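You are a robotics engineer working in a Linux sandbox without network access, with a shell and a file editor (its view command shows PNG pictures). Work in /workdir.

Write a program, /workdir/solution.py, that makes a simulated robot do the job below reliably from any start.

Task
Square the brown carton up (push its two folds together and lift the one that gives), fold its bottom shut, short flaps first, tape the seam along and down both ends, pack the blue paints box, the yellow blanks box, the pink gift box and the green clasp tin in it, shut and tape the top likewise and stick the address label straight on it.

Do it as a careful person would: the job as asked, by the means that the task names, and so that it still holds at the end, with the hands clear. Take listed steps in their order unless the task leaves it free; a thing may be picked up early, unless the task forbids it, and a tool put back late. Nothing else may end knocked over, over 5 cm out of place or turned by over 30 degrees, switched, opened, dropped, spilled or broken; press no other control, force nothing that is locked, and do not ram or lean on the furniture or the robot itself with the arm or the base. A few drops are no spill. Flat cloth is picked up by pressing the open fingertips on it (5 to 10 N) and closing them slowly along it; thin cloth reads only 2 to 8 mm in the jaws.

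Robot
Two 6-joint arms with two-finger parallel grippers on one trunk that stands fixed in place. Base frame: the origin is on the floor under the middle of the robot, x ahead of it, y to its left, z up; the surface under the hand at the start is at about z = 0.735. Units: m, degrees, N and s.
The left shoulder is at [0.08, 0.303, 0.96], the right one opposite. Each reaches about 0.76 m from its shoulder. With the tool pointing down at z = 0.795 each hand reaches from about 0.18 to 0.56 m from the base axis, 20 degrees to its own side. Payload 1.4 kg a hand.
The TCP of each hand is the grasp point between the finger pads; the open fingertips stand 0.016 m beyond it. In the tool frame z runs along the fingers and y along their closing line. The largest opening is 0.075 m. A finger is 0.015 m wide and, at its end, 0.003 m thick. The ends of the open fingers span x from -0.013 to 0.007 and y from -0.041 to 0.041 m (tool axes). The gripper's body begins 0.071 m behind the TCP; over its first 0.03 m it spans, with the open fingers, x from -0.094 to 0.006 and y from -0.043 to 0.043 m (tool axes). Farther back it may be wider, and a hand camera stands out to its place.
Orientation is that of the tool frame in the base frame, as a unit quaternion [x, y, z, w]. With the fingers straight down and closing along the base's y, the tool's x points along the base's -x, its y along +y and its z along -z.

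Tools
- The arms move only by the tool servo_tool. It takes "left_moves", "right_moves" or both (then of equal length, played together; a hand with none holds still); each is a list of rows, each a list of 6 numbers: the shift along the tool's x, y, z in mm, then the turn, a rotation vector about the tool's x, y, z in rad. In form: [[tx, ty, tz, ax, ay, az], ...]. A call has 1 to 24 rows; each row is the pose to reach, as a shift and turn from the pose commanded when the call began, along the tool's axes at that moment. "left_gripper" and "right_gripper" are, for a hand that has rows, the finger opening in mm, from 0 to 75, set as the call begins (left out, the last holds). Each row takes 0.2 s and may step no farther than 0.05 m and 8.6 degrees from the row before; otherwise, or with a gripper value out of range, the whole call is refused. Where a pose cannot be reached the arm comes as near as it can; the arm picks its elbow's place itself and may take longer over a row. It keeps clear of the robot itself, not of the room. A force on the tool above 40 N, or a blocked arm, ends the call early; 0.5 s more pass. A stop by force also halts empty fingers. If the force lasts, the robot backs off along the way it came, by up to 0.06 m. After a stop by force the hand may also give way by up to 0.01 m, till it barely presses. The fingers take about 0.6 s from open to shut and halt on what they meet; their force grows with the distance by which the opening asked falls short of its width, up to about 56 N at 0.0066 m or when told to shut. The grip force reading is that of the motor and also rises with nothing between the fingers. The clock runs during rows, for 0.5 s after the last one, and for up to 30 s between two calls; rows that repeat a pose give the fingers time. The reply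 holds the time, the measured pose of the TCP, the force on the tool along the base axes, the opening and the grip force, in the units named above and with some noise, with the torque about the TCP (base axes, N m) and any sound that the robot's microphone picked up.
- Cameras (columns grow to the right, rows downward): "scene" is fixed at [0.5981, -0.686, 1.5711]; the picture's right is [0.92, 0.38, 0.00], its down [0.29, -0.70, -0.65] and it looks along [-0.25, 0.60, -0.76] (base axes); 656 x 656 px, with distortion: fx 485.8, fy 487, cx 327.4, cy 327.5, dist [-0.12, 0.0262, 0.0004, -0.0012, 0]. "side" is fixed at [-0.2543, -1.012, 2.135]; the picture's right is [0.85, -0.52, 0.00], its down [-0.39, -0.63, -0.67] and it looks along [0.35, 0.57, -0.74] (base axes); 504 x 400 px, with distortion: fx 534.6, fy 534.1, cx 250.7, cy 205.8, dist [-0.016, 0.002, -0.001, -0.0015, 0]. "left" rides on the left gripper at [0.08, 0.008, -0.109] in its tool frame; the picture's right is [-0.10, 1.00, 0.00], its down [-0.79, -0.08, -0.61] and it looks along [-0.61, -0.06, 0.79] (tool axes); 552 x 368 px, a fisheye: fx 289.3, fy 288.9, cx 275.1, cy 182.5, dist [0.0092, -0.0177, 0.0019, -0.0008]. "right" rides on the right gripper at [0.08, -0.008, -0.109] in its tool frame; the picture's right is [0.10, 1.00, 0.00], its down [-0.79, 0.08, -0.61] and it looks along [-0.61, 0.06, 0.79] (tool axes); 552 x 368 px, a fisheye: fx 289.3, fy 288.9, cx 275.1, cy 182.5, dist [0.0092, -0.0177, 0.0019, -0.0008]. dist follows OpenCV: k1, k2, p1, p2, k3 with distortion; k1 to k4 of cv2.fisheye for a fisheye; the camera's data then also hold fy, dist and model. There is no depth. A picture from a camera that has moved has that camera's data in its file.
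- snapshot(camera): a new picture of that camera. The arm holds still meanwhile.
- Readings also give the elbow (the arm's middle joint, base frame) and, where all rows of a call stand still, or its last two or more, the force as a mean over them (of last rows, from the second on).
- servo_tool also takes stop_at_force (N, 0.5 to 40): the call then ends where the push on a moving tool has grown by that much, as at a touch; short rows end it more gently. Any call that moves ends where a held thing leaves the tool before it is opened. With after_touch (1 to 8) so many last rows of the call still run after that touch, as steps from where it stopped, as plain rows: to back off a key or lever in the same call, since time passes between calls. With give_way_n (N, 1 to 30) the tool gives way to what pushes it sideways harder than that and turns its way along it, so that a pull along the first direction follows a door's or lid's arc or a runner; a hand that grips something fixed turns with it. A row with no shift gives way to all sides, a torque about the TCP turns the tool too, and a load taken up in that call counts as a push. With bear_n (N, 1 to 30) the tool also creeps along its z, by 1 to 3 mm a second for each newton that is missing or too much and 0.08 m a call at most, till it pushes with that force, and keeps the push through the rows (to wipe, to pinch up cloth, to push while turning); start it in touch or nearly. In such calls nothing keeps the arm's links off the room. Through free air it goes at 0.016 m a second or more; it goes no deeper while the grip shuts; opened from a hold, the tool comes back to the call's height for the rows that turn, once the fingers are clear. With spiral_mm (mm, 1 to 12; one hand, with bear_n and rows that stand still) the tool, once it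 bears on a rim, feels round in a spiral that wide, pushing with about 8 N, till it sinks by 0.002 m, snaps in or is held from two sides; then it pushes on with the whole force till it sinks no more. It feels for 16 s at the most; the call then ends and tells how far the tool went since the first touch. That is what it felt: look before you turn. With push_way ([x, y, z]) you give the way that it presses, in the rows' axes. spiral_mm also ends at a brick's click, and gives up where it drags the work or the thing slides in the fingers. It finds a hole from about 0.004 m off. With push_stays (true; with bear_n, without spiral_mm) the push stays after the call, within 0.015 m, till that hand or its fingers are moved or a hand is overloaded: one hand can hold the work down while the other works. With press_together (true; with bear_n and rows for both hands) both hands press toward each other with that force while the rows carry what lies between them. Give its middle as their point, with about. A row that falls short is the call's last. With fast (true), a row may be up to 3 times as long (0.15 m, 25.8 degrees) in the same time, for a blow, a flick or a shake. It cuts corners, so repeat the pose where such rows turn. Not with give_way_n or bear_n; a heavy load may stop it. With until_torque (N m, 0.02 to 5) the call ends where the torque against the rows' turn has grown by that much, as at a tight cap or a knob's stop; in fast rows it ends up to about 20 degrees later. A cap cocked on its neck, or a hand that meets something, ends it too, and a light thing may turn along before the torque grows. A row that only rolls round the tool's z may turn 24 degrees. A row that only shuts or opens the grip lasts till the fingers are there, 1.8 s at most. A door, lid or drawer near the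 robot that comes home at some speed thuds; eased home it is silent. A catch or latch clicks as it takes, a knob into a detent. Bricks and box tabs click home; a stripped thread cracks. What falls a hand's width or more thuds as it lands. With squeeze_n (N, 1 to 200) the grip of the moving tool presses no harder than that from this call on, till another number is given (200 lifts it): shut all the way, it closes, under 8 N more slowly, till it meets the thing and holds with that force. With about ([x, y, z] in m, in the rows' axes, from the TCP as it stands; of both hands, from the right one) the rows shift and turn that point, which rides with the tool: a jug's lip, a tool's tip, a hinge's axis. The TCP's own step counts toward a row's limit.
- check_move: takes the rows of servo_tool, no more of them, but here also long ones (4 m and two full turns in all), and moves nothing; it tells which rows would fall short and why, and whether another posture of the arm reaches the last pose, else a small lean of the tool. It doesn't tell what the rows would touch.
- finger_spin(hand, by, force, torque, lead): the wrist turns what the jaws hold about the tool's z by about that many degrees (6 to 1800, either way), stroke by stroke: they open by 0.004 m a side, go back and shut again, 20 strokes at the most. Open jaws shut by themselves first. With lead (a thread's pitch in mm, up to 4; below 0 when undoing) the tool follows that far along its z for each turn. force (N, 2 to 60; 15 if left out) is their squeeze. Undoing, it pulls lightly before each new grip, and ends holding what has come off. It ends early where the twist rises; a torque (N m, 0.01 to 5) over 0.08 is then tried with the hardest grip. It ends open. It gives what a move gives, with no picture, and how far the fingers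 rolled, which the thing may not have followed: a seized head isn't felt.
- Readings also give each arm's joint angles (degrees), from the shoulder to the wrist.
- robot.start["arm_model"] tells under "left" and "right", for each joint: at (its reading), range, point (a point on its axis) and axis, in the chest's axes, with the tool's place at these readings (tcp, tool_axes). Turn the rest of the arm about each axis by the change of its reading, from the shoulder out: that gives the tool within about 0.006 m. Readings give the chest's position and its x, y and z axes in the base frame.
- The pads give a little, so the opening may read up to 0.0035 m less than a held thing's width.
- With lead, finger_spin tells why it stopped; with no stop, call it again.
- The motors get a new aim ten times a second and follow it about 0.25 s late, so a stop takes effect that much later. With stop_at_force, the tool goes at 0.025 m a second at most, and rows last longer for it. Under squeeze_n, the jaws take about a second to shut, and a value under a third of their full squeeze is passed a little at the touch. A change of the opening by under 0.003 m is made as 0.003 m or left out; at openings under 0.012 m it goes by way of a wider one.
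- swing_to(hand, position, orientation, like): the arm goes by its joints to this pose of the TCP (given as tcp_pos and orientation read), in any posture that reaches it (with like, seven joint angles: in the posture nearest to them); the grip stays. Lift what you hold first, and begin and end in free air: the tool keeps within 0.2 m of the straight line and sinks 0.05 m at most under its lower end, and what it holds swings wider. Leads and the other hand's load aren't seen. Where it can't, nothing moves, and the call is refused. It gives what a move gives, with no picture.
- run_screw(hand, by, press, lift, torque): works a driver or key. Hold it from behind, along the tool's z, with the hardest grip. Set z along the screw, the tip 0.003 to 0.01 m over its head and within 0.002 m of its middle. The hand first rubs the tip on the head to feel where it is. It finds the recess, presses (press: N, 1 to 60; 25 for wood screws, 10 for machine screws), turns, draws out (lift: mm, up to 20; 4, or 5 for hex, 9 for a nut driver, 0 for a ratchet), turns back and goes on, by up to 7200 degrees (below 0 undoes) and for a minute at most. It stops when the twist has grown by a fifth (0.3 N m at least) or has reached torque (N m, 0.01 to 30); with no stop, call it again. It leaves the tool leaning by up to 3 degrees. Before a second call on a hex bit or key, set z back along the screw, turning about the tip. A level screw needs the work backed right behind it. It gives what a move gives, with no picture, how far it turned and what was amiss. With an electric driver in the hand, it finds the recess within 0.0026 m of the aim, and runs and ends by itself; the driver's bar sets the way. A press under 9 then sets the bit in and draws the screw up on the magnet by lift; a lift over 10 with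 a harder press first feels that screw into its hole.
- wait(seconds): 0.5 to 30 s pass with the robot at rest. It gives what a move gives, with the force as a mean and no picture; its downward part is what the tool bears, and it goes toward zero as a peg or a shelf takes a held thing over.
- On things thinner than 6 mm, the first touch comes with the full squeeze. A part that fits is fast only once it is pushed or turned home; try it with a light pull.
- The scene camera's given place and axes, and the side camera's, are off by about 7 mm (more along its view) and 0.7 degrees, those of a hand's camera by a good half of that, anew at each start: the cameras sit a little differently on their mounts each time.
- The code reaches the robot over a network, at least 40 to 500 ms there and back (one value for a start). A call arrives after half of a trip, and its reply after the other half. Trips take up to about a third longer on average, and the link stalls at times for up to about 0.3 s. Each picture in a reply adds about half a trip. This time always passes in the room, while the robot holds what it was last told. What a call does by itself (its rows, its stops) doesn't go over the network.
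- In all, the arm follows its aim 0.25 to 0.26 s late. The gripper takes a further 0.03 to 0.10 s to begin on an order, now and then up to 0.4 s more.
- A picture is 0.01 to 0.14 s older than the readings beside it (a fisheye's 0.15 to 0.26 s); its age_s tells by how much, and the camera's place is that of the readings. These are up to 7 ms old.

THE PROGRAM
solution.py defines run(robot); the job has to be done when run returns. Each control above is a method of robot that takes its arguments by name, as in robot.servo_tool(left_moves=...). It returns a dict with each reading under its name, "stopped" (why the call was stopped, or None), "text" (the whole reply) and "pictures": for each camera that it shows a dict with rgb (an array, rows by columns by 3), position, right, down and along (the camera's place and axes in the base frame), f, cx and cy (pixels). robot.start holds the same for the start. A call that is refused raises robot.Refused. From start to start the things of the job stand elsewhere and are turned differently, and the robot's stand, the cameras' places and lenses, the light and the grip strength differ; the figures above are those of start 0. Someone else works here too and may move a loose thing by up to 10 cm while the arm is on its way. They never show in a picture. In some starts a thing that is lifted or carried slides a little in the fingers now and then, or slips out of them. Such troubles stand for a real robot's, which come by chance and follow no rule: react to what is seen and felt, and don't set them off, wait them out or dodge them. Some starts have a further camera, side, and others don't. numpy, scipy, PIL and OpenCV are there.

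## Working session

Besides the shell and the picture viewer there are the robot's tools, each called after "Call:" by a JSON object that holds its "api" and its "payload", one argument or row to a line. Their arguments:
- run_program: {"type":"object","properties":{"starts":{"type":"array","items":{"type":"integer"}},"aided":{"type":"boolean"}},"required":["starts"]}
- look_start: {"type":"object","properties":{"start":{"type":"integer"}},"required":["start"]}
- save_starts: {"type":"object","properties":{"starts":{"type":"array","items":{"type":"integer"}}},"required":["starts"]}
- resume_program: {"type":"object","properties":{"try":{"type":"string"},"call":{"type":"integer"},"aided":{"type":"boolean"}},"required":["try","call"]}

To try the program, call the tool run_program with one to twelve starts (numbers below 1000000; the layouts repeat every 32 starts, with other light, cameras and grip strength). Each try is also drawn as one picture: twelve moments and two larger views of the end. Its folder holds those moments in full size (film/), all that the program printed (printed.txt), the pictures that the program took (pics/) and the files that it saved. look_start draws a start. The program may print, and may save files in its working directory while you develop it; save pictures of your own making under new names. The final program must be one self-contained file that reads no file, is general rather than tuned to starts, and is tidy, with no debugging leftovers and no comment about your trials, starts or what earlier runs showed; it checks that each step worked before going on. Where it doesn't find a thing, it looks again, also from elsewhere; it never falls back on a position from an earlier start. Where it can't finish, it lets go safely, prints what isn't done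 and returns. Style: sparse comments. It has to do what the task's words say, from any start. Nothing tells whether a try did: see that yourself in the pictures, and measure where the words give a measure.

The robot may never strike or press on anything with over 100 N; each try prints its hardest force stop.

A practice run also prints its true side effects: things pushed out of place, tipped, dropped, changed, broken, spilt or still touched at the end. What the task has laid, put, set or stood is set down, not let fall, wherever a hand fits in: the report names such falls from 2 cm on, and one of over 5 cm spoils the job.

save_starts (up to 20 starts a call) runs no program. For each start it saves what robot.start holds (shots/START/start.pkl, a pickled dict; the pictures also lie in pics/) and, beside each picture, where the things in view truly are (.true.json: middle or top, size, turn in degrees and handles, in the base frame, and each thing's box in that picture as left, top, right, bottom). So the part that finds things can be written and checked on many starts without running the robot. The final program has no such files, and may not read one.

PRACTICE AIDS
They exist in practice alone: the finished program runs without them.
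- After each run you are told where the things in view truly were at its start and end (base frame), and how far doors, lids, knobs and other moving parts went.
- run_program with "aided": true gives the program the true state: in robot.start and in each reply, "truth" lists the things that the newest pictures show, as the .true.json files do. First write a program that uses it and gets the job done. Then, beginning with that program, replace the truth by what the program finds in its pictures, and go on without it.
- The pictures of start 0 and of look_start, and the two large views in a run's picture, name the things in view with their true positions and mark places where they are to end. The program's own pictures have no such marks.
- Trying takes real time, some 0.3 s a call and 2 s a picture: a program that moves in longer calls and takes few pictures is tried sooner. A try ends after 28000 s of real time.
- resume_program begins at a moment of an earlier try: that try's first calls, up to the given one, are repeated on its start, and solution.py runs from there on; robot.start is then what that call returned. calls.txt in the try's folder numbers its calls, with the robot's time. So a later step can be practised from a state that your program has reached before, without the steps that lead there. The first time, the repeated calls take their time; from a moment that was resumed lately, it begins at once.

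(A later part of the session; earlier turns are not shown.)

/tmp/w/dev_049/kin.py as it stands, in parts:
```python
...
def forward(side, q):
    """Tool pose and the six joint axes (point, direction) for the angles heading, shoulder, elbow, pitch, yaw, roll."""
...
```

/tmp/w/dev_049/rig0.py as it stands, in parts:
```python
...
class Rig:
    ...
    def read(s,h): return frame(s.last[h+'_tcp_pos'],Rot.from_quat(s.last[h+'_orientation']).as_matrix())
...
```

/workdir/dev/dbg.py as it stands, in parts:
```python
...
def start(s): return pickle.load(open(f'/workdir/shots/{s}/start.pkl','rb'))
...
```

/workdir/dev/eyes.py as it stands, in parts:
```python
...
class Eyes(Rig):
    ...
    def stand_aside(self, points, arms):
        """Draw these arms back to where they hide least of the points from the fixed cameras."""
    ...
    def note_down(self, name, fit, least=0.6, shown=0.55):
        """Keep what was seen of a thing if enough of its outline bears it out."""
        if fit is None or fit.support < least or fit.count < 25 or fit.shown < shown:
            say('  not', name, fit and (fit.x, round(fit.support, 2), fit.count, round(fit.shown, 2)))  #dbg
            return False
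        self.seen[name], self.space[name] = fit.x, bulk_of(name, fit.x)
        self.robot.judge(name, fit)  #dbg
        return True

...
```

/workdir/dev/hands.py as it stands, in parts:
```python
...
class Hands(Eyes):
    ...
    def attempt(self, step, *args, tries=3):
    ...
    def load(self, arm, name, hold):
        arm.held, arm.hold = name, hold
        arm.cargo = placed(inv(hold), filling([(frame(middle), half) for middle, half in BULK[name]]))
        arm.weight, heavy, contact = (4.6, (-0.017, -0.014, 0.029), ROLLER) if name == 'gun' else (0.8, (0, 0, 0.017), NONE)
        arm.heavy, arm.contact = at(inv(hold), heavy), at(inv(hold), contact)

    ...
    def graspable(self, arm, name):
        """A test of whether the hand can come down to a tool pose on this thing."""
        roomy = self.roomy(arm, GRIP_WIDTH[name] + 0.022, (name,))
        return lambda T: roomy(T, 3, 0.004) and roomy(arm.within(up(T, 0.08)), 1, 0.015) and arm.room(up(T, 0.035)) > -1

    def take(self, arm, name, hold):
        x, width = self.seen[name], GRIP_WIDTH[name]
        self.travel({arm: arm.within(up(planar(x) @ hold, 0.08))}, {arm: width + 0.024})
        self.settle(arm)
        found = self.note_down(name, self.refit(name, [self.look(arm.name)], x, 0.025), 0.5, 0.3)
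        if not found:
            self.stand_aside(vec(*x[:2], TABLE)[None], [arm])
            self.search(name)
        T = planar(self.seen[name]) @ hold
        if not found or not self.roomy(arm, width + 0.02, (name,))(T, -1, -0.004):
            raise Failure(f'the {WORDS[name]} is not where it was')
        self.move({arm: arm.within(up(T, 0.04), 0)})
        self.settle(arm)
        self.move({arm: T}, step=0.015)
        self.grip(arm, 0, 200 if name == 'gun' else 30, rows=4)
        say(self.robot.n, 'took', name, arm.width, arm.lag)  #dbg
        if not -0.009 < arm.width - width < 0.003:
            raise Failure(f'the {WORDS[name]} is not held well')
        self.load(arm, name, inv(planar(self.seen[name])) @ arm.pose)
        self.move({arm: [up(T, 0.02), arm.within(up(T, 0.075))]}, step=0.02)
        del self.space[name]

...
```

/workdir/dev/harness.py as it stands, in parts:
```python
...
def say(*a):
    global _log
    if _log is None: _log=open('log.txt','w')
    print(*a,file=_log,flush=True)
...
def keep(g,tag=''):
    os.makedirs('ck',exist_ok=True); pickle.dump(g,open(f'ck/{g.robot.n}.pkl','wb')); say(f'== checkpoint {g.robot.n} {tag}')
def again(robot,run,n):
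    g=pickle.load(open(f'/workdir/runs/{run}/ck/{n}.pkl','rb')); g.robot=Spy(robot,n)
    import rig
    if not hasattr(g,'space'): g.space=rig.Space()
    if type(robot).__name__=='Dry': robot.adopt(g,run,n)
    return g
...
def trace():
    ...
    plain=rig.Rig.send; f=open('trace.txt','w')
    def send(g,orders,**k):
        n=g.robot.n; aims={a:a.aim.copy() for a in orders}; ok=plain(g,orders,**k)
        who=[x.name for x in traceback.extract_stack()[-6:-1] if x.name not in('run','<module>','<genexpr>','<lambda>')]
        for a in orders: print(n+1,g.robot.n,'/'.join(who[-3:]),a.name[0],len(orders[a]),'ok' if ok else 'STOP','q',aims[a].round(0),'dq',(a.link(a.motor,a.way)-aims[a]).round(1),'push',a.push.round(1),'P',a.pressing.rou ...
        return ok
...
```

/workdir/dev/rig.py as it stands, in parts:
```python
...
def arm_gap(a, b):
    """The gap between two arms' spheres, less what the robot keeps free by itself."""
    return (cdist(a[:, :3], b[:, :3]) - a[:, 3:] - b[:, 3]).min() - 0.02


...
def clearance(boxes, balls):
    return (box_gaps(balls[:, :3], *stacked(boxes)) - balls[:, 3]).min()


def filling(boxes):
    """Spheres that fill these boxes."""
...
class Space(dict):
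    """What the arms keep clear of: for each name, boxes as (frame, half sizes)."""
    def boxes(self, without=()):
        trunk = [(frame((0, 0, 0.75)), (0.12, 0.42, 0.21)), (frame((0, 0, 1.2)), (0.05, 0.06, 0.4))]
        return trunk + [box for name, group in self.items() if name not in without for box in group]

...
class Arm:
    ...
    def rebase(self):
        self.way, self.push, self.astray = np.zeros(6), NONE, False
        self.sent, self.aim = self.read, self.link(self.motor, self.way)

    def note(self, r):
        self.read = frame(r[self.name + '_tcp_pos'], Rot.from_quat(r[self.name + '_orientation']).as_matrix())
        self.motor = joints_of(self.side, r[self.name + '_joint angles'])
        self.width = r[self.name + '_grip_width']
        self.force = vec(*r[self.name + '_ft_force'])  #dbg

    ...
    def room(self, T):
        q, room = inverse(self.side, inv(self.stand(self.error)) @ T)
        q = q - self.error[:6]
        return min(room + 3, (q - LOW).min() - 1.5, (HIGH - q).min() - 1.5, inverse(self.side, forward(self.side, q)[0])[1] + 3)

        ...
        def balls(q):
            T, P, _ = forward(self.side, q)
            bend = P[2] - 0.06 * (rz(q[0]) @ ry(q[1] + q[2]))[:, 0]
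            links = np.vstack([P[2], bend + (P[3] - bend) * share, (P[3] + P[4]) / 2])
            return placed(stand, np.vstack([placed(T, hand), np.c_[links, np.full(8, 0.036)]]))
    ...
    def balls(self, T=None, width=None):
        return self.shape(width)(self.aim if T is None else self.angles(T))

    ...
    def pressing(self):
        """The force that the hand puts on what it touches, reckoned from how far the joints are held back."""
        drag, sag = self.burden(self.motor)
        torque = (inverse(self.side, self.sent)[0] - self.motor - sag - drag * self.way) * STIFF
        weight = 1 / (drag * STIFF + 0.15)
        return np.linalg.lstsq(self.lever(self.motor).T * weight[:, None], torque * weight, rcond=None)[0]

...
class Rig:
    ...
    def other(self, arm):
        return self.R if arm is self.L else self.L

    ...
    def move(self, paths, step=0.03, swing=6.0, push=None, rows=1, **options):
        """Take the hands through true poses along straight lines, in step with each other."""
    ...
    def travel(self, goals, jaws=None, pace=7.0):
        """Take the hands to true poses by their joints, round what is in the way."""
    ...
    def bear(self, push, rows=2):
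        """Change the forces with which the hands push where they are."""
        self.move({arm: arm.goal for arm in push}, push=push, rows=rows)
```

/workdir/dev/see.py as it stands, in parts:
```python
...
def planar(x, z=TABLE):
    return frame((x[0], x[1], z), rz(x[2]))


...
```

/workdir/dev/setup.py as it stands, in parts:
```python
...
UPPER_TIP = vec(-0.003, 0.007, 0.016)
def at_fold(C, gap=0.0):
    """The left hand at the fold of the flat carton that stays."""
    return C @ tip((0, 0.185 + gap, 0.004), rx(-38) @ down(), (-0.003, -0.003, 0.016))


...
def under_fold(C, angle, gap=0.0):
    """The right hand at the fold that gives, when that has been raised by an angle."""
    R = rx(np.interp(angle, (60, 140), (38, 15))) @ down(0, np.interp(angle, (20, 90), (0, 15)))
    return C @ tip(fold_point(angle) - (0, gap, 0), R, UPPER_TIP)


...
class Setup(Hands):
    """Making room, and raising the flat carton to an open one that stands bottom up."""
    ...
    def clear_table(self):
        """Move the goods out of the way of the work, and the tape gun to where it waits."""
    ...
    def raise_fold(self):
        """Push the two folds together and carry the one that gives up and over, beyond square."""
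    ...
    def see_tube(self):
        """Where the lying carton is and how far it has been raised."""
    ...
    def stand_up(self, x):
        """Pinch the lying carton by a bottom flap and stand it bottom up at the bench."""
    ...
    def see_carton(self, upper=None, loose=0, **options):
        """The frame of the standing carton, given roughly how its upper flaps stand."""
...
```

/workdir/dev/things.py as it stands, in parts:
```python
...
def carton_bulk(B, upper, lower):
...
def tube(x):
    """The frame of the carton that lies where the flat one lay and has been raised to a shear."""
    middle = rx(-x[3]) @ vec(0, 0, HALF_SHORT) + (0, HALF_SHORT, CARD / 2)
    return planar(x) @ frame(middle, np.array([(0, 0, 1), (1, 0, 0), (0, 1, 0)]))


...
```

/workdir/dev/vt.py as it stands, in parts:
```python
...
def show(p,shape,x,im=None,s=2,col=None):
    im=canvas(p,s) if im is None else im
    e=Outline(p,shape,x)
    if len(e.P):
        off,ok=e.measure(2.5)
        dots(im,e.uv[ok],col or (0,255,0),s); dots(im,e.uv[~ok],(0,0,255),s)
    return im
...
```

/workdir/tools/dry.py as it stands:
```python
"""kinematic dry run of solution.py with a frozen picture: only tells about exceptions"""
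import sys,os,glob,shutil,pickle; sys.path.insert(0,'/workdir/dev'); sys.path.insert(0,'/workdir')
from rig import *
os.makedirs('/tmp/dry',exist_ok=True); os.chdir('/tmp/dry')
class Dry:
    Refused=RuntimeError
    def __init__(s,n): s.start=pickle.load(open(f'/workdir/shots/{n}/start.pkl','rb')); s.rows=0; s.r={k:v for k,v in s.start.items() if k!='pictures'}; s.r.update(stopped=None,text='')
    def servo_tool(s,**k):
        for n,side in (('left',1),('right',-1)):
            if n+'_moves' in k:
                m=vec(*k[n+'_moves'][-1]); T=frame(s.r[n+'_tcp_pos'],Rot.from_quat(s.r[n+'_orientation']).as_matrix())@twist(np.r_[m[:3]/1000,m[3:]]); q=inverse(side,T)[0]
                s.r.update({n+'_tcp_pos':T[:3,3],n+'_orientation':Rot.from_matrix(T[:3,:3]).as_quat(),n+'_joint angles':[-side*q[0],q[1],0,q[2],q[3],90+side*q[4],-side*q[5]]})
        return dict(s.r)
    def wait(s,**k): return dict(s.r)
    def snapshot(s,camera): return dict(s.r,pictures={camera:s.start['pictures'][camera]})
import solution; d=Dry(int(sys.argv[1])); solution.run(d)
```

```bash
cd /workdir; cat > solution.py <<'EOF'
import sys; sys.path.insert(0,'/workdir/dev')
from setup import *; from harness import *
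@guarded
def run(robot):
    g=Setup(Spy(robot)); g.attempt(g.get_bearings); keep(g,'bearings')
    g.clear_table(); keep(g,'cleared')
    g.attempt(g.drag_flat); keep(g,'dragged')
    g.robot.peeking=1
    g.raise_fold(); x=g.see_tube(); g.tube_x=x; keep(g,'tube')
    g.stand_up(x); g.see_carton(loose=10); keep(g,'standing')
EOF
cat > tools/show.sh <<'EOF'
#!/bin/bash
# show.sh RUN PATTERN [width]: log lines of all starts of a run
for d in /workdir/runs/$1_start*; do echo "## ${d##*_start}"; grep -E "$2" $d/log.txt | sed -E 's/np.float64//g; s/ (rw|lw)=[-0-9.]*//g; s/  +/ /g; s/\[ /[/g; s/\. / /g; s/\.\]/]/g' | cut -c1-${3:-170}; done
EOF
chmod +x tools/show.sh; timeout 300 python3 tools/dry.py 10 2>&1 | tail -5; tail -5 /tmp/dry/log.txt
```

```text
  File "/workdir/dev/rig.py", line 350, in travel
    self.send({arm: [arm.order(q) for q in way] for arm, way in ways.items()}, jaws)
    ~~~~~~~~~^^^^^^^^^^^^^^^^^^^^^^^^^^^^^^^^^^^^^^^^^^^^^^^^^^^^^^^^^^^^^^^^^^^^^^^
TypeError: trace.<locals>.send() takes 2 positional arguments but 3 were given

    self.send({arm: [arm.order(q) for q in way] for arm, way in ways.items()}, jaws)
    ~~~~~~~~~^^^^^^^^^^^^^^^^^^^^^^^^^^^^^^^^^^^^^^^^^^^^^^^^^^^^^^^^^^^^^^^^^^^^^^^
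TypeError: trace.<locals>.send() takes 2 positional arguments but 3 were given

real time 0
```

```bash
cd /workdir; sed -i 's/def send(g,orders,\*\*k):/def send(g,orders,jaws=None,**k):/; s/ok=plain(g,orders,\*\*k)/plain(g,orders,jaws,**k); ok=1/' dev/harness.py; cat > tools/dry.py <<'EOF'
"""kinematic dry run with ideal tracking and an oracle for the eyes: dry.py module Class 'statements' [layouts]"""
import sys,os,importlib; sys.path.insert(0,'/workdir/dev'); os.makedirs('/tmp/dry',exist_ok=True); os.chdir('/tmp/dry')
from vt import *
import harness,traceback
M=importlib.import_module(sys.argv[1]); globals().update({k:v for k,v in vars(M).items() if not k.startswith('__')})
LAY=pickle.load(open('/workdir/dev/layouts.pkl','rb'))
class Dry:
    class Refused(Exception): pass
    def __init__(s,n): s.start=start(n); s.n=0; s.rows=0; s.w={}; s.low={}
    def reading(s):
        r=dict(stopped=None,text='heard: rip, snap')
        for a in s.g.arms:
            q=a.aim; T=forward(a.side,q)[0]; n=a.name
            r.update({n+'_tcp_pos':T[:3,3],n+'_orientation':Rot.from_matrix(T[:3,:3]).as_quat(),n+'_joint angles':[-a.side*q[0],q[1],0,q[2],q[3],90+a.side*q[4],-a.side*q[5]],n+'_grip_width':s.w.get(n,.07),n+'_ft_force':(0,0,0)})
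        return r
    def servo_tool(s,**k):
        s.n+=1; s.rows+=2.5+max(len(k.get(n+'_moves',())) for n in ('left','right'))
        who='/'.join([x.name for x in traceback.extract_stack() if x.name not in ('<module>','attempt','send','move','travel','settle','bear','grip','servo_tool','call','<genexpr>','<listcomp>')][-1:])
        for a in s.g.arms:
            if a.name+'_gripper' in k: s.w[a.name]=max(k[a.name+'_gripper']/1000,s.g.expect)
            if a.name+'_moves' in k:
                b=a.balls(); fixed=[x for n in ('wall','board','label') for x in s.g.space[n]]
                for what,gap,lim in (('fixed',clearance(fixed,b),0.004),('trunk',clearance(Space().boxes(),b),-.012),('arm',arm_gap(b,s.g.other(a).balls()),-.01),('room',a.room(a.goal)/1000,-.001)):
                    if gap<lim: key=f'{who}:{a.name[0]}:{what}'; s.low[key]=min(s.low.get(key,1),round(gap*1000))
        return s.reading()
    def wait(s,**k): return s.reading()
    def peek(s): return ''
class Oracle(getattr(M,sys.argv[2])):
    expect=.002
    def look(s,name): return None
    def refit(s,name,pics,x,shift): return x
    def note_down(s,name,x,*a): return True
    def search(s,*a): pass
    def check_on(s,*a): pass
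    def withdraw(s): s.robot.low['FAIL '+' '.join(traceback.format_exc().split('\n')[-2].split()[1:])+'@'+'/'.join(f.name for f in traceback.extract_tb(sys.exc_info()[2])[1:3])]=1
    def take(s,arm,name,hold):
        s.expect=M.GRIP_WIDTH[name]-.001
        try: super().take(arm,name,hold)
        finally: s.expect=.002
    def watch(s,shape,x,*a,**k): return np.array(x,float)
    def see_tube(s):
        x=np.r_[s.seen['flat'],0,M.OPEN]; s.space['flat']=carton_bulk(tube(x),OPEN,OPEN); s.stand_aside(filling(s.space['flat'])[:,:3],s.arms); return x
    def __getattr__(s,n): raise AttributeError(n)
exec(open('/workdir/tools/oracle_more.py').read())
for n in map(int,sys.argv[4:]) if sys.argv[4:] else range(32):
    d=Dry(n); g=d.g=Oracle(d); seen,space,g.near,g.right,g.left=LAY[n]; g.seen=dict(seen); g.space.update(space); t=time.time(); err=''
    for a in g.arms: a.error=a.error*0; a.aim=vec(0,-12,101,78,0,0)
    for a in g.arms: a.note(d.reading()); a.rebase()
    try: exec(sys.argv[3])
    except Exception: err=traceback.format_exc()[-(700 if sys.argv[4:] else 0):] if sys.argv[4:] else 'EXC '+traceback.format_exc().split('\n')[-2]+'@'+'/'.join(f.name for f in traceback.extract_tb(sys.exc_info()[2])[2:5])
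    print(n,'%ds/%ds'%(d.rows*.2,time.time()-t),*[f'{k}={v}' for k,v in d.low.items()],err,flush=True)
EOF
echo "" > tools/oracle_more.py
A="g.clear_table(); g.attempt(g.drag_flat); g.raise_fold(); g.stand_up(g.see_tube()); g.see_carton(loose=10)"
(timeout 550 python3 tools/dry.py setup Setup "$A" $(seq 0 15) > /tmp/a.txt 2>&1 & timeout 550 python3 tools/dry.py setup Setup "$A" $(seq 16 31) > /tmp/b.txt 2>&1; wait); cat /tmp/a.txt /tmp/b.txt | cut -c1-250 | head -60
```

```text
0 111s/2s 
1 121s/3s 
2 87s/2s 
3 117s/4s raise_fold:r:room=-1 
4 86s/3s 
5 121s/3s stand_up:r:trunk=-20 
6 91s/2s 
7 104s/2s 
8 185s/4s 
9 83s/2s 
10 85s/2s 
11 180s/4s 
12 96s/2s 
13 103s/2s 
14 95s/2s 
15 91s/3s 
16 115s/2s 
17 117s/2s 
18 129s/2s 
19 104s/2s 
20 94s/2s 
21 123s/3s 
22 110s/3s 
23 96s/2s 
24 116s/3s 
25 107s/3s 
26 132s/3s take:l:fixed=1 
27 100s/2s 
28 6s/1s FAIL the tape gun is not where it was@take/take=1 orkdir/dev/hands.py", line 66, in take
    raise Failure(f'the {WORDS[name]} is not where it was')
rig.Failure: the tape gun is not where it was

During handling of the above exception, another exception occurred:

Traceback (most recent call last):
  File "/workdir/tools/dry.py", line 49, in <module>
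    try: exec(sys.argv[3])
         ~~~~^^^^^^^^^^^^^
  File "<string>", line 1, in <module>
  File "/workdir/dev/setup.py", line 98, in clear_table
    self.attempt(self.take, self.R, 'gun', self.by_handle)
    ~~~~~~~~~~~~^^^^^^^^^^^^^^^^^^^^^^^^^^^^^^^^^^^^^^^^^^
  File "/workdir/dev/hands.py", line 27, in attempt
    raise Failure(str(trouble))
rig.Failure: the tape gun is not where it was

29 105s/2s 
30 90s/2s 
31 108s/3s 
```

```bash
cd /workdir; sed -i "s/GRIP_WIDTH\[name\] + 0.022, (name,))/GRIP_WIDTH[name] + 0.022, (name, 'flat'))/; s/width + 0.02, (name,))(T, -1, -0.004)/width + 0.02, (name, 'flat'))(T, -1, -0.004)/" dev/hands.py; python3 tools/dry.py setup Setup "g.clear_table()" 28
```

```text
28 22s/1s 
```

Call:
{"api": "run_program", "payload": {
  "starts": [37,44,53,58,61],
  "aided": true
}}

```text
start 37: the program ran to its end; ended at 445 s after 209 calls; force stops 0; side effects: none; picture: runs/059_start37/film.png
truly, at the start (base frame, m): brown carton middle [0.39, -0.026, 0.737], turned -63.0 degrees; blue paints box middle [0.416, 0.391, 0.754], turned -98.0 degrees; brown carton inside top [0.35, -0.046, 0.813], turned -63.0 degrees; yellow blanks box middle [0.274, 0.345, 0.752], turned -63.0 degrees; pink gift box middle [0.387, 0.171, 0.749], turned 169.0 degrees; green clasp tin middle [0.338, -0.509, 0.752], turned 127.0 degrees; address label middle [0.533, 0.211, 0.81], turned -83.0 degrees; brown carton front bottom flap middle [0.311, -0.066, 0.737], turned to 0.0 degrees (shut 90.0, open 0.0); brown carton back bottom flap middle [0.38, -0.2, 0.746], turned to 0.0 degrees (shut 90.0, open 0.0); brown carton left bottom flap middle [0.298, -0.033, 0.743], turned to 0.0 degrees (shut 90.0, open 0.0); brown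 carton right bottom flap middle [0.399, -0.229, 0.739], turned to -0.0 degrees (shut 90.0, open 0.0); brown carton left wall middle [0.374, 0.005, 0.743], turned to 2.0 degrees (shut 90.0, open 0.0); brown carton back wall middle [0.459, -0.159, 0.746], turned to 178.0 degrees (shut 90.0, open 0.0); brown carton left top flap middle [0.449, 0.044, 0.743], turned to 0.0 degrees (shut 90.0, open 0.0); label feeder middle [0.559, 0.214, 0.772], turned -83.0 degrees; brown carton front top flap middle [0.469, 0.015, 0.737], turned to 0.0 degrees (shut 90.0, open 0.0)
truly, at the end (base frame, m): blue paints box middle [0.416, 0.391, 0.754], turned -98.0 degrees; brown carton inside top [0.35, -0.046, 0.813], turned -63.0 degrees; yellow blanks box middle [0.274, 0.345, 0.752], turned -63.0 degrees; pink gift box middle [0.387, 0.171, 0.749], turned 169.0 degrees; green clasp tin middle [0.338, -0.509, 0.752], turned 127.0 degrees; address label middle [0.533, 0.211, 0.81], turned -83.0 degrees; label feeder middle [0.559, 0.214, 0.772], turned -83.0 degrees; brown carton left top flap middle [0.449, 0.044, 0.743], turned to 0.0 degrees (shut 90.0, open 0.0); brown carton left wall middle [0.374, 0.005, 0.743], turned to 2.0 degrees (shut 90.0, open 0.0); brown carton left bottom flap middle [0.298, -0.033, 0.743], turned to 0.0 degrees (shut 90.0, open 0.0)
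truly, parts that move: brown carton front bottom flap turns from 90 (shut) to 0 (open) degrees: 0 at the start, 0 to 0 on the way, 0 at the end; brown carton back bottom flap turns from 90 (shut) to 0 (open) degrees: 0 at the start, 0 to 0 on the way, 0 at the end; brown carton left bottom flap turns from 90 (shut) to 0 (open) degrees: 0 at the start, 0 to 0 on the way, 0 at the end; brown carton right bottom flap turns from 90 (shut) to 0 (open) degrees: -0 at the start, -0 to -0 on the way, -0 at the end; brown carton left wall turns from 90 (shut) to 0 (open) degrees: 2 at the start, 2 to 2 on the way, 2 at the end; brown carton back wall turns from 90 (shut) to 0 (open) degrees: 178 at the start, 178 to 178 on the way, 178 at the end; brown carton left top flap turns from 90 (shut) to 0 (open) degrees: 0 at the start, 0 to 0 on the way, 0 at the end; brown carton front top flap turns from 90 (shut) to 0 (open) degrees: 0 at the start, 0 to 0 on the way, 0 at the end
EXC y", line 27, in attempt
    raise Failure(str(trouble))
rig.Failure: the carton was moved

start 44: the program ran to its end; ended at 255 s after 154 calls; force stops 0; side effects: none; picture: runs/059_start44/film.png
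truly, at the start (base frame, m): blue paints box middle [0.294, 0.519, 0.754], turned 116.0 degrees; brown carton inside top [0.479, 0.126, 0.813], turned -162.0 degrees; yellow blanks box middle [0.398, 0.447, 0.752], turned -150.0 degrees; pink gift box middle [0.239, 0.329, 0.749], turned -172.0 degrees; green clasp tin middle [0.343, -0.373, 0.752], turned 104.0 degrees; address label middle [0.508, 0.384, 0.81], turned -90.0 degrees; brown carton right wall middle [0.317, 0.025, 0.739], turned to 2.0 degrees (shut 90.0, open 0.0); brown carton back wall middle [0.351, 0.036, 0.746], turned to 178.0 degrees (shut 90.0, open 0.0); brown carton right top flap middle [0.344, -0.056, 0.739], turned to -0.0 degrees (shut 90.0, open 0.0); brown carton back top flap middle [0.379, -0.048, 0.746], turned to 0.0 degrees (shut 90.0, open 0.0); brown carton right bottom flap middle [0.291, 0.106, 0.739], turned to -0.0 degrees (shut 90.0, open 0.0); brown carton back bottom flap middle [0.323, 0.12, 0.746], turned to 0.0 degrees (shut 90.0, open 0.0); brown carton front top flap middle [0.521, -0.001, 0.737], turned to 0.0 degrees (shut 90.0, open 0.0); brown carton front bottom flap middle [0.465, 0.168, 0.737], turned to 0.0 degrees (shut 90.0, open 0.0); red tape gun middle [0.396, -0.252, 0.764], turned 2.0 degrees; brown carton left wall middle [0.526, 0.094, 0.743], turned to 2.0 degrees (shut 90.0, open 0.0)
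truly, at the end (base frame, m): brown carton middle [0.508, 0.011, 0.861], turned 111.0 degrees; blue paints box middle [0.294, 0.519, 0.754], turned 116.0 degrees; brown carton inside top [0.437, -0.017, 0.906], turned 111.0 degrees; yellow blanks box middle [0.398, 0.447, 0.752], turned -150.0 degrees; pink gift box middle [0.239, 0.329, 0.749], turned -172.0 degrees; green clasp tin middle [0.343, -0.373, 0.752], turned 104.0 degrees; address label middle [0.508, 0.384, 0.81], turned -90.0 degrees; brown carton back bottom flap middle [0.358, -0.033, 0.95], turned to -4.4 degrees (shut 90.0, open 0.0); brown carton right bottom flap middle [0.394, 0.094, 0.946], turned to -0.0 degrees (shut 90.0, open 0.0); brown carton back wall middle [0.361, -0.032, 0.861], turned to 95.3 degrees (shut 90.0, open 0.0); brown carton left bottom flap middle [0.475, -0.114, 0.946], turned to 0.3 degrees (shut 90.0, open 0.0); brown carton front bottom flap middle [0.508, 0.011, 0.95], turned to 1.0 degrees (shut 90.0, open 0.0); brown carton right wall middle [0.394, 0.094, 0.861], turned to 84.7 degrees (shut 90.0, open 0.0); brown carton left wall middle [0.475, -0.115, 0.861], turned to 84.7 degrees (shut 90.0, open 0.0); brown carton back top flap middle [0.361, -0.032, 0.773], turned to 0.4 degrees (shut 90.0, open 0.0); brown carton right top flap middle [0.394, 0.094, 0.777], turned to -0.0 degrees (shut 90.0, open 0.0)
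truly, parts that move: brown carton right wall turns from 90 (shut) to 0 (open) degrees: 2 at the start, 2 to 135 on the way, 84.7 at the end; brown carton back wall turns from 90 (shut) to 0 (open) degrees: 178 at the start, 45 to 178 on the way, 95.3 at the end; brown carton right top flap turns from 90 (shut) to 0 (open) degrees: -0 at the start, -0.1 to -0 on the way, -0 at the end; brown carton back top flap turns from 90 (shut) to 0 (open) degrees: 0 at the start, 0 to 0.5 on the way, 0.4 at the end; brown carton right bottom flap turns from 90 (shut) to 0 (open) degrees: -0 at the start, -0 to -0 on the way, -0 at the end; brown carton back bottom flap turns from 90 (shut) to 0 (open) degrees: 0 at the start, -15.2 to 0 on the way, -4.4 at the end; brown carton front top flap turns from 90 (shut) to 0 (open) degrees: 0 at the start, 0 to 0.1 on the way, 0 at the end; brown carton front bottom flap turns from 90 (shut) to 0 (open) degrees: 0 at the start, 0 to 1.3 on the way, 1 at the end

start 53: the program ran to its end; ended at 374 s after 190 calls; force stops 0; side effects: none; picture: runs/059_start53/film.png
truly, at the start (base frame, m): brown carton middle [0.491, -0.042, 0.737], turned -88.0 degrees; blue paints box middle [0.427, 0.341, 0.754], turned 150.0 degrees; brown carton inside top [0.447, -0.043, 0.813], turned -88.0 degrees; yellow blanks box middle [0.357, 0.15, 0.752], turned -142.0 degrees; pink gift box middle [0.465, 0.144, 0.749], turned 167.0 degrees; green clasp tin middle [0.468, -0.59, 0.752], turned 173.0 degrees; address label middle [0.615, 0.158, 0.81], turned -111.0 degrees; brown carton left bottom flap middle [0.405, -0.009, 0.743], turned to 0.0 degrees (shut 90.0, open 0.0); brown carton front bottom flap middle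 [0.402, -0.044, 0.737], turned to 0.0 degrees (shut 90.0, open 0.0); brown carton back bottom flap middle [0.407, -0.194, 0.746], turned to 0.0 degrees (shut 90.0, open 0.0); brown carton left wall middle [0.49, -0.007, 0.743], turned to 2.0 degrees (shut 90.0, open 0.0); brown carton right bottom flap middle [0.411, -0.229, 0.739], turned to -0.0 degrees (shut 90.0, open 0.0); brown carton back wall middle [0.495, -0.192, 0.746], turned to 178.0 degrees (shut 90.0, open 0.0); brown carton left top flap middle [0.575, -0.004, 0.743], turned to 0.0 degrees (shut 90.0, open 0.0); brown carton right wall middle [0.496, -0.227, 0.739], turned to 2.0 degrees (shut 90.0, open 0.0); label feeder middle [0.64, 0.149, 0.772], turned -111.0 degrees
truly, at the end (base frame, m): brown carton middle [0.501, 0.031, 0.861], turned 112.0 degrees; blue paints box middle [0.427, 0.341, 0.754], turned 150.0 degrees; brown carton inside top [0.43, 0.002, 0.906], turned 112.0 degrees; yellow blanks box middle [0.366, 0.253, 0.752], turned 171.0 degrees; pink gift box middle [0.522, 0.222, 0.749], turned 171.0 degrees; green clasp tin middle [0.468, -0.59, 0.752], turned 173.0 degrees; address label middle [0.615, 0.158, 0.81], turned -111.0 degrees; brown carton back bottom flap middle [0.354, -0.023, 0.95], turned to -4.5 degrees (shut 90.0, open 0.0); brown carton right bottom flap middle [0.387, 0.108, 0.946], turned to 0.1 degrees (shut 90.0, open 0.0); brown carton left bottom flap middle [0.472, -0.099, 0.946], turned to -0.0 degrees (shut 90.0, open 0.0); brown carton back wall middle [0.357, -0.022, 0.861], turned to 92.2 degrees (shut 90.0, open 0.0); brown carton front bottom flap middle [0.501, 0.031, 0.95], turned to 0.5 degrees (shut 90.0, open 0.0); brown carton right wall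 middle [0.387, 0.108, 0.861], turned to 87.8 degrees (shut 90.0, open 0.0); brown carton left wall middle [0.472, -0.099, 0.861], turned to 87.8 degrees (shut 90.0, open 0.0); brown carton back top flap middle [0.357, -0.022, 0.773], turned to -0.1 degrees (shut 90.0, open 0.0); brown carton right top flap middle [0.387, 0.108, 0.777], turned to -0.0 degrees (shut 90.0, open 0.0)
truly, parts that move: brown carton left bottom flap turns from 90 (shut) to 0 (open) degrees: 0 at the start, 0 to 0 on the way, -0 at the end; brown carton front bottom flap turns from 90 (shut) to 0 (open) degrees: 0 at the start, 0 to 0.5 on the way, 0.5 at the end; brown carton back bottom flap turns from 90 (shut) to 0 (open) degrees: 0 at the start, -15 to 0 on the way, -4.5 at the end; brown carton left wall turns from 90 (shut) to 0 (open) degrees: 2 at the start, 2 to 135 on the way, 87.8 at the end; brown carton right bottom flap turns from 90 (shut) to 0 (open) degrees: -0 at the start, -0 to 0.1 on the way, 0.1 at the end; brown carton back wall turns from 90 (shut) to 0 (open) degrees: 178 at the start, 45 to 178 on the way, 92.2 at the end; brown carton left top flap turns from 90 (shut) to 0 (open) degrees: 0 at the start, 0 to 0.1 on the way, 0.1 at the end; brown carton right wall turns from 90 (shut) to 0 (open) degrees: 2 at the start, 2 to 135 on the way, 87.8 at the end

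start 58: the program ran to its end; ended at 232 s after 161 calls; force stops 1, the hardest at 40 N; side effects: order is still touched; order right is still touched; order back is still touched; picture: runs/059_start58/film.png
truly, at the start (base frame, m): blue paints box middle [0.368, 0.474, 0.754], turned -3.0 degrees; brown carton inside top [0.384, 0.145, 0.813], turned -100.0 degrees; yellow blanks box middle [0.394, 0.348, 0.752], turned 116.0 degrees; pink gift box middle [0.612, 0.247, 0.749], turned -141.0 degrees; green clasp tin middle [0.389, -0.404, 0.752], turned 13.0 degrees; address label middle [0.556, 0.392, 0.81], turned -94.0 degrees; brown carton back bottom flap middle [0.314, 0.005, 0.746], turned to 0.0 degrees (shut 90.0, open 0.0); brown carton left bottom flap middle [0.351, 0.187, 0.743], turned to 0.0 degrees (shut 90.0, open 0.0); brown carton front bottom flap middle [0.341, 0.153, 0.737], turned to 0.0 degrees (shut 90.0, open 0.0); brown carton back wall middle [0.402, -0.01, 0.746], turned to 178.0 degrees (shut 90.0, open 0.0); brown carton right wall middle [0.396, -0.045, 0.739], turned to 2.0 degrees (shut 90.0, open 0.0); brown carton left wall middle [0.434, 0.172, 0.743], turned to 2.0 degrees (shut 90.0, open 0.0); brown carton back top flap middle [0.489, -0.026, 0.746], turned to 0.0 degrees (shut 90.0, open 0.0); brown carton right top flap middle [0.479, -0.059, 0.739], turned to -0.0 degrees (shut 90.0, open 0.0); brown carton left top flap middle [0.518, 0.157, 0.743], turned to 0.0 degrees (shut 90.0, open 0.0); brown carton front top flap middle [0.516, 0.122, 0.737], turned to 0.0 degrees (shut 90.0, open 0.0)
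truly, at the end (base frame, m): blue paints box middle [0.368, 0.474, 0.754], turned -3.0 degrees; brown carton inside top [0.395, 0.066, 0.814], turned -89.0 degrees; yellow blanks box middle [0.394, 0.348, 0.752], turned 116.0 degrees; pink gift box middle [0.496, 0.516, 0.749], turned -153.0 degrees; green clasp tin middle [0.438, -0.395, 0.752], turned 13.0 degrees; address label middle [0.556, 0.392, 0.81], turned -94.0 degrees; brown carton left wall middle [0.439, 0.102, 0.744], turned to 2.0 degrees (shut 90.0, open 0.0); brown carton right wall middle [0.442, -0.119, 0.739], turned to 2.0 degrees (shut 90.0, open 0.0); brown carton left bottom flap middle [0.355, 0.101, 0.744], turned to 0.0 degrees (shut 90.0, open 0.0); brown carton right top flap middle [0.527, -0.117, 0.74], turned to -0.0 degrees (shut 90.0, open 0.0); brown carton back wall middle [0.442, -0.083, 0.746], turned to 178.0 degrees (shut 90.0, open 0.0); brown carton left top flap middle [0.524, 0.103, 0.744], turned to 0.0 degrees (shut 90.0, open 0.0); brown carton right bottom flap middle [0.357, -0.119, 0.739], turned to 0.0 degrees (shut 90.0, open 0.0); brown carton front bottom flap middle [0.351, 0.066, 0.737], turned to 0.1 degrees (shut 90.0, open 0.0); brown carton back top flap middle [0.531, -0.082, 0.746], turned to 0.0 degrees (shut 90.0, open 0.0); brown carton front top flap middle [0.529, 0.068, 0.737], turned to 0.0 degrees (shut 90.0, open 0.0)
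truly, parts that move: brown carton back bottom flap turns from 90 (shut) to 0 (open) degrees: 0 at the start, 0 to 0 on the way, 0 at the end; brown carton left bottom flap turns from 90 (shut) to 0 (open) degrees: 0 at the start, 0 to 0 on the way, 0 at the end; brown carton front bottom flap turns from 90 (shut) to 0 (open) degrees: 0 at the start, 0 to 0.1 on the way, 0.1 at the end; brown carton back wall turns from 90 (shut) to 0 (open) degrees: 178 at the start, 178 to 178 on the way, 178 at the end; brown carton right wall turns from 90 (shut) to 0 (open) degrees: 2 at the start, 2 to 2 on the way, 2 at the end; brown carton left wall turns from 90 (shut) to 0 (open) degrees: 2 at the start, 2 to 2 on the way, 2 at the end; brown carton back top flap turns from 90 (shut) to 0 (open) degrees: 0 at the start, 0 to 0 on the way, 0 at the end; brown carton right top flap turns from 90 (shut) to 0 (open) degrees: -0 at the start, -0 to -0 on the way, -0 at the end
EXC re: the force on the tool passed its limit at 40 N (the readings are from after the stop)

start 61: the program ran to its end; ended at 302 s after 193 calls; force stops 1, the hardest at 40 N; side effects: none; picture: runs/059_start61/film.png
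truly, at the start (base frame, m): brown carton middle [0.362, 0.148, 0.737], turned -81.0 degrees; blue paints box middle [0.48, 0.351, 0.754], turned -178.0 degrees; brown carton inside top [0.318, 0.141, 0.813], turned -81.0 degrees; yellow blanks box middle [0.367, 0.346, 0.752], turned 71.0 degrees; pink gift box middle [0.398, 0.466, 0.749], turned -83.0 degrees; green clasp tin middle [0.444, -0.286, 0.752], turned -101.0 degrees; address label middle [0.597, 0.421, 0.81], turned -86.0 degrees; brown carton back bottom flap middle [0.299, -0.014, 0.746], turned to 0.0 degrees (shut 90.0, open 0.0); brown carton right bottom flap middle [0.308, -0.048, 0.739], turned to -0.0 degrees (shut 90.0, open 0.0); brown carton back wall middle [0.387, 0.0, 0.746], turned to 178.0 degrees (shut 90.0, open 0.0); brown carton right wall middle [0.392, -0.035, 0.739], turned to 2.0 degrees (shut 90.0, open 0.0); brown carton front bottom flap middle [0.274, 0.134, 0.737], turned to 0.0 degrees (shut 90.0, open 0.0); brown carton left bottom flap middle [0.273, 0.169, 0.743], turned to 0.0 degrees (shut 90.0, open 0.0); brown carton back top flap middle [0.474, 0.015, 0.746], turned to 0.0 degrees (shut 90.0, open 0.0); brown carton left wall middle [0.356, 0.183, 0.743], turned to 2.0 degrees (shut 90.0, open 0.0); brown carton right top flap middle [0.476, -0.02, 0.739], turned to -0.0 degrees (shut 90.0, open 0.0)
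truly, at the end (base frame, m): blue paints box middle [0.48, 0.351, 0.754], turned -178.0 degrees; brown carton inside top [0.403, 0.059, 0.813], turned -90.0 degrees; yellow blanks box middle [0.367, 0.346, 0.752], turned 71.0 degrees; pink gift box middle [0.398, 0.466, 0.749], turned -83.0 degrees; green clasp tin middle [0.385, -0.278, 0.752], turned -100.0 degrees; address label middle [0.597, 0.421, 0.81], turned -86.0 degrees; brown carton left wall middle [0.448, 0.094, 0.743], turned to 2.0 degrees (shut 90.0, open 0.0); brown carton right wall middle [0.446, -0.127, 0.739], turned to 2.0 degrees (shut 90.0, open 0.0); brown carton left bottom flap middle [0.363, 0.094, 0.743], turned to 0.0 degrees (shut 90.0, open 0.0); brown carton right top flap middle [0.531, -0.127, 0.739], turned to -0.0 degrees (shut 90.0, open 0.0); brown carton left top flap middle [0.532, 0.093, 0.743], turned to 0.0 degrees (shut 90.0, open 0.0); brown carton right bottom flap middle [0.361, -0.126, 0.739], turned to 0.0 degrees (shut 90.0, open 0.0); brown carton back wall middle [0.446, -0.092, 0.746], turned to 178.0 degrees (shut 90.0, open 0.0); brown carton front bottom flap middle [0.358, 0.059, 0.737], turned to 0.1 degrees (shut 90.0, open 0.0); brown carton back top flap middle [0.535, -0.092, 0.746], turned to 0.0 degrees (shut 90.0, open 0.0); brown carton front top flap middle [0.536, 0.058, 0.737], turned to 0.1 degrees (shut 90.0, open 0.0)
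truly, parts that move: brown carton back bottom flap turns from 90 (shut) to 0 (open) degrees: 0 at the start, 0 to 0 on the way, 0 at the end; brown carton right bottom flap turns from 90 (shut) to 0 (open) degrees: -0 at the start, -0 to -0 on the way, 0 at the end; brown carton back wall turns from 90 (shut) to 0 (open) degrees: 178 at the start, 178 to 178 on the way, 178 at the end; brown carton right wall turns from 90 (shut) to 0 (open) degrees: 2 at the start, 2 to 2 on the way, 2 at the end; brown carton front bottom flap turns from 90 (shut) to 0 (open) degrees: 0 at the start, 0 to 0.1 on the way, 0.1 at the end; brown carton left bottom flap turns from 90 (shut) to 0 (open) degrees: 0 at the start, 0 to 0 on the way, 0 at the end; brown carton back top flap turns from 90 (shut) to 0 (open) degrees: 0 at the start, 0 to 0 on the way, 0 at the end; brown carton left wall turns from 90 (shut) to 0 (open) degrees: 2 at the start, 2 to 2 on the way, 2 at the end
EXC re: the force on the tool passed its limit at 40 N (the readings are from after the stop)
```

```bash
cd /workdir; grep -E "saw flat|not flat" runs/059_start37/log.txt | head -5; tools/show.sh 059 '^[0-9]+ (touch|\()|passed' 150 | sed -E 's/ C\[[^]]*\] y-?[0-9]+ t[0-9]+//'; tools/show.sh 059 'carton \[' | grep -v '##'
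```

```text
3 saw flat [ 0.441 -0.08  27.555] 0.92/180 err [16.6 12.5  0.2]
69 saw flat [  0.441  -0.08  387.558] 0.93/182 err [16.5 12.4  0.2]
72 saw flat [  0.441  -0.08  387.555] 0.90/176 err [16.7 12.6  0.2]
138 saw flat [ 0.441 -0.08  27.559] 0.89/175 err [16.7 12.5  0.2]
141 saw flat [ 0.441 -0.08  27.564] 0.86/170 err [16.8 12.6  0.2]
## 37
## 44
112 touch l lag [-1 -3 -1] P [-0 -4 -2] r lag [1 -1 -1] P [-0 6 -3] bwk=178
114 (14, (0.006), (0.001)) l lag [-1 -6 0] P [-0 -12 -2] r lag [0 2 -0] P [-0 14 0] bwk=177.8
116 (18, (0.01), (0.02)) l lag [-1 -7 0] P [-0 -16 -1] r lag [1 5 6] P [-0 17 -0] bwk=170.6
118 (22, (0.015), (0.037)) l lag [-2 -8 1] P [-1 -19 -1] r lag [0 9 15] P [0 21 -2] bwk=163.7
## 53
145 touch l lag [-3 -3 -1] P [1 -4 -1] r lag [1 2 1] P [-1 5 -3] bwk=178
147 (14, (0.006), (0.001)) l lag [-2 -5 1] P [2 -12 -1] r lag [1 5 2] P [-3 13 1] bwk=178
149 (18, (0.009), (0.013)) l lag [-1 -6 1] P [3 -15 -0] r lag [3 7 3] P [-3 16 1] bwk=178
151 (22, (0.012), (0.019)) l lag [-1 -7 2] P [3 -18 -0] r lag [6 9 0] P [-3 19 -0] bwk=170.2
153 (26, (0.017), (0.035)) l lag [0 -9 2] P [4 -21 1] r lag [15 15 11] P [-4 23 -4] bwk=163.8
## 58
 [161] servo_tool stopped in row 3 (right hand): the force on the tool passed its limit at 40 N (the readings are from after the stop); the commanded 
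rig.Failure: the force on the tool passed its limit at 40 N (the readings are from after the stop)
## 61
 [193] servo_tool stopped in row 3 (right hand): the force on the tool passed its limit at 40 N (the readings are from after the stop); the commanded 
rig.Failure: the force on the tool passed its limit at 40 N (the readings are from after the stop)
144 carton [0.426 -0.025] [-3 -0 0 0 0 0] 0.98/184 shown 0.99 | C[0.432, 0.047, 0.737] y-94 t0 bwk=90.9
154 carton [0.434 -0.008] [112 6 1 0 0 -0] 0.86/178 shown 0.91 | C[0.508, 0.011, 0.861] y111 t90 bbfk=-4.4 bwk=95.3
179 carton [0.437 -0.094] [5 1 0 0 0 0] 0.98/215 shown 1.00 | C[0.43, -0.016, 0.737] y-86 t0 bwk=89.6
190 carton [0.428 -0.002] [113 2 0 -0 -6 -1] 0.95/172 shown 0.78 | C[0.501, 0.031, 0.861] y112 t90 bbfk=-4.5 bwk=92.2
```

```bash
cd /workdir; for s in 58 61; do tail -7 runs/059_start$s/trace.txt | sed -E 's/  +/ /g; s/\[ /[/g' | cut -c1-220; tail -22 runs/059_start$s/log.txt | grep -A1 "setup.py" | tail -2 | cut -c1-150; tail -2 runs/059_start$s/calls.txt;  done
```

```text
156 156 see_flat/stand_aside/travel r 11 ok q [0. -12. 101. 78. 0. 0.] dq [0.4 -0.3 -0.4 -0.5 0. 0.6] push [0. 0. 0.] P [-0.1 -0.7 -2.1] F [1.4 0.1 1.8] w 0.0
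158 158 raise_fold/travel l 13 ok q [1. 50. 89. 42. -38. 1.] dq [-0. 0.4 0.1 0.8 1. 0.2] push [0. 0. 0.] P [0.8 -0.2 0.9] F [-5. -1.7 -0.3] w 0.0
158 158 raise_fold/travel r 13 ok q [-3. 49. 90. 44. 38. -5.] dq [0.1 0.5 -0. 0.6 -0.6 0.1] push [0. 0. 0.] P [0.5 -0. 0.7] F [-5.2 1.5 0.2] w 0.0081
159 159 raise_fold/move l 4 ok q [1. 55. 89. 37. -38. 1.] dq [-0. 0.1 -0.5 0.5 0.1 0.4] push [0. 0. 0.] P [0. -0.3 -0.6] F [0.3 0.4 1.7] w 0.0
159 159 raise_fold/move r 4 ok q [-3. 54. 91. 39. 38. -5.] dq [-0.1 0.2 -0.5 0.3 0.5 -0. ] push [0. 0. 0.] P [-0.1 0.3 -1.2] F [0.4 0.3 2.7] w 0.0081
160 160 raise_fold/bear/move l 2 ok q [1. 55. 89. 37. -38. 1.] dq [-0. 0.2 -0. -0.5 0.1 0.4] push [-0. -0. -2.] P [-0.3 0.1 -1.4] F [0.5 -1.2 3.4] w 0.0
160 160 raise_fold/bear/move r 2 ok q [-3. 54. 91. 39. 38. -5.] dq [-0.1 0.3 -0.5 0.2 0.5 -0. ] push [-0. -0. -2.] P [-0.1 0.3 -3.1] F [-0.9 -0.2 4.4] w 0.0078
  File "/workdir/dev/setup.py", line 151, in raise_fold
    self.move({L: at_fold(C), R: under_fold(C, 2)}, step=0.005, push={L: -5 * Y - 2 * UP, R: 5 * Y - 2 * UP})
160 230.7 s servo_tool
161 232.2 s servo_tool
188 188 see_flat/stand_aside/travel r 11 ok q [-0. -12. 101. 78. 0. -0.] dq [0.4 -0.2 -0. -0.7 0.1 0.5] push [0. 0. 0.] P [-0.3 -0.6 -0.9] F [-1.7 0.2 -1.6] w 0.0
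190 190 raise_fold/travel l 13 ok q [-0. 48. 92. 41. -38. 0.] dq [-0.3 0.5 -0.1 0.1 0.5 -0.1] push [0. 0. 0.] P [0.2 0.8 1.3] F [-4.1 -0.7 1.6] w 0.0
190 190 raise_fold/travel r 13 ok q [-5. 49. 91. 44. 38. -5.] dq [-0. 0.7 -0.3 0.4 -0.3 -0.3] push [0. 0. 0.] P [0.2 0.3 0. ] F [-4.4 1.9 1.3] w 0.0079
191 191 raise_fold/move l 4 ok q [-0. 53. 92. 35. -38. 0.] dq [-0.2 -0.1 0. -0.3 0.2 -0.1] push [0. 0. 0.] P [-0.1 0.8 0.9] F [0.9 -0.7 1.9] w 0.0
191 191 raise_fold/move r 4 ok q [-5. 54. 91. 39. 38. -5.] dq [-0.1 -0. 0. -0.1 0.1 -0.2] push [0. 0. 0.] P [-0.1 0.2 -0.2] F [0.4 0.6 2.6] w 0.0079
192 192 raise_fold/bear/move l 2 ok q [-0. 53. 92. 35. -38. 0.] dq [-0.1 0. 0. -0.4 0.1 0. ] push [-0. -0. -2.] P [-0.1 0.5 -1.4] F [-0.4 -0.4 4. ] w 0.0
192 192 raise_fold/bear/move r 2 ok q [-5. 54. 91. 39. 38. -5.] dq [-0.1 0.1 0.1 -0.3 0.2 -0.3] push [-0. -0. -2.] P [-0.1 0.1 -2. ] F [-0.7 0.2 4.4] w 0.0079
  File "/workdir/dev/setup.py", line 151, in raise_fold
    self.move({L: at_fold(C), R: under_fold(C, 2)}, step=0.005, push={L: -5 * Y - 2 * UP, R: 5 * Y - 2 * UP})
192 300.3 s servo_tool
193 301.6 s servo_tool
```

```bash
cd /workdir; python3 - <<'EOF'
import cv2,numpy as np
a=[cv2.imread(f'runs/059_start{s}/film.png')[600:] for s in (58,61)]
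cv2.imwrite('v/a.png',np.vstack(a))
EOF
```

```text
(no output)
```

View /workdir/v/a.png

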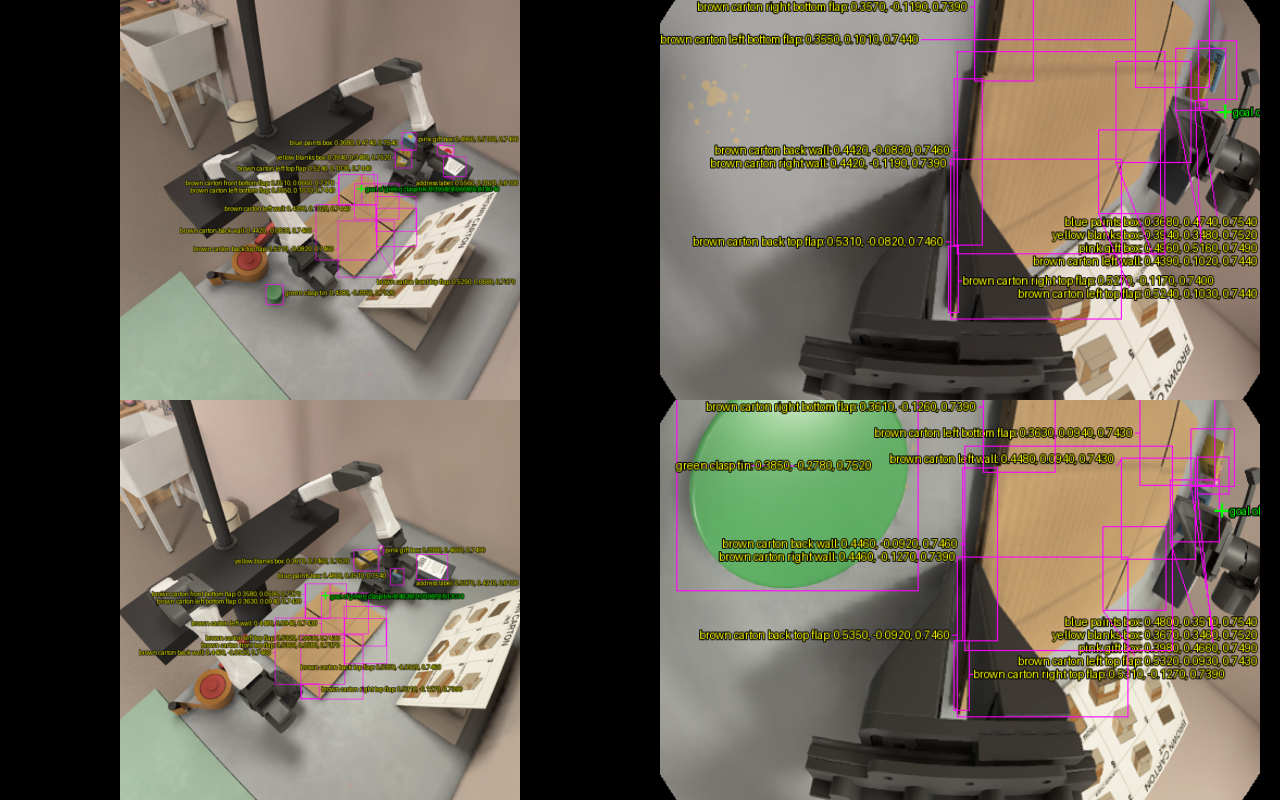

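```bash
cd /workdir; grep checkpoint runs/059_start58/log.txt runs/059_start61/log.txt; sed -i 's/        self.seen\[name\], self.space\[name\] = fit.x, bulk_of(name, fit.x)/        self.seen[name], self.space[name] = vec(*fit.x[:2], wrap(fit.x[2])), bulk_of(name, fit.x)/' dev/eyes.py; cat > solution.py <<'EOF'
import sys; sys.path.insert(0,'/workdir/dev')
from setup import *; from harness import *
@guarded
def run(robot):
    g=again(robot,'059_start58',157); L,R=g.arms; C=planar(g.seen['flat']); Y=C[:3,1]
    L.contact, R.contact = vec(-0.003, -0.003, 0.016), UPPER_TIP
    def t(w): say(g.robot.n,w,'lag',(R.lag*1000).round(0),(L.lag*1000).round(0),'F',R.force,'P',R.pressing.round(1),R.width)
    for name,dn,rows in (('a',2,1),('b',2,0),('c',.5,0),('d',0,0),('e',2,0)):
        try:
            g.travel({L: up(at_fold(C, 0.015), 0.035), R: up(under_fold(C, 2, 0.015), 0.035)}, {L: 0, R: 0.008})
            g.move({L: at_fold(C, 0.015), R: under_fold(C, 2, 0.015)}, step=0.01); g.bear({L: -2 * UP, R: -dn * UP}); t(name)
            for s in ((.25,.5,.75,1) if rows else (1,)):
                g.move({L: at_fold(C,.015*(1-s)), R: under_fold(C, 2,.015*(1-s))}, step=0.005, push={L: -5*s * Y - 2 * UP, R: 5*s * Y - dn * UP}); t(s)
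        except Failure as e: t('STOP')
        g.move({L: at_fold(C, 0.015), R: under_fold(C, 2, 0.015)},push={L:NONE,R:NONE}); g.move({L: up(at_fold(C, 0.015), 0.035), R: up(under_fold(C, 2, 0.015), 0.035)})
EOF
```

```text
runs/059_start58/log.txt:== checkpoint 65 bearings
runs/059_start58/log.txt:== checkpoint 147 cleared
runs/059_start58/log.txt:== checkpoint 157 dragged
runs/059_start61/log.txt:== checkpoint 134 bearings
runs/059_start61/log.txt:== checkpoint 179 cleared
runs/059_start61/log.txt:== checkpoint 189 dragged
```

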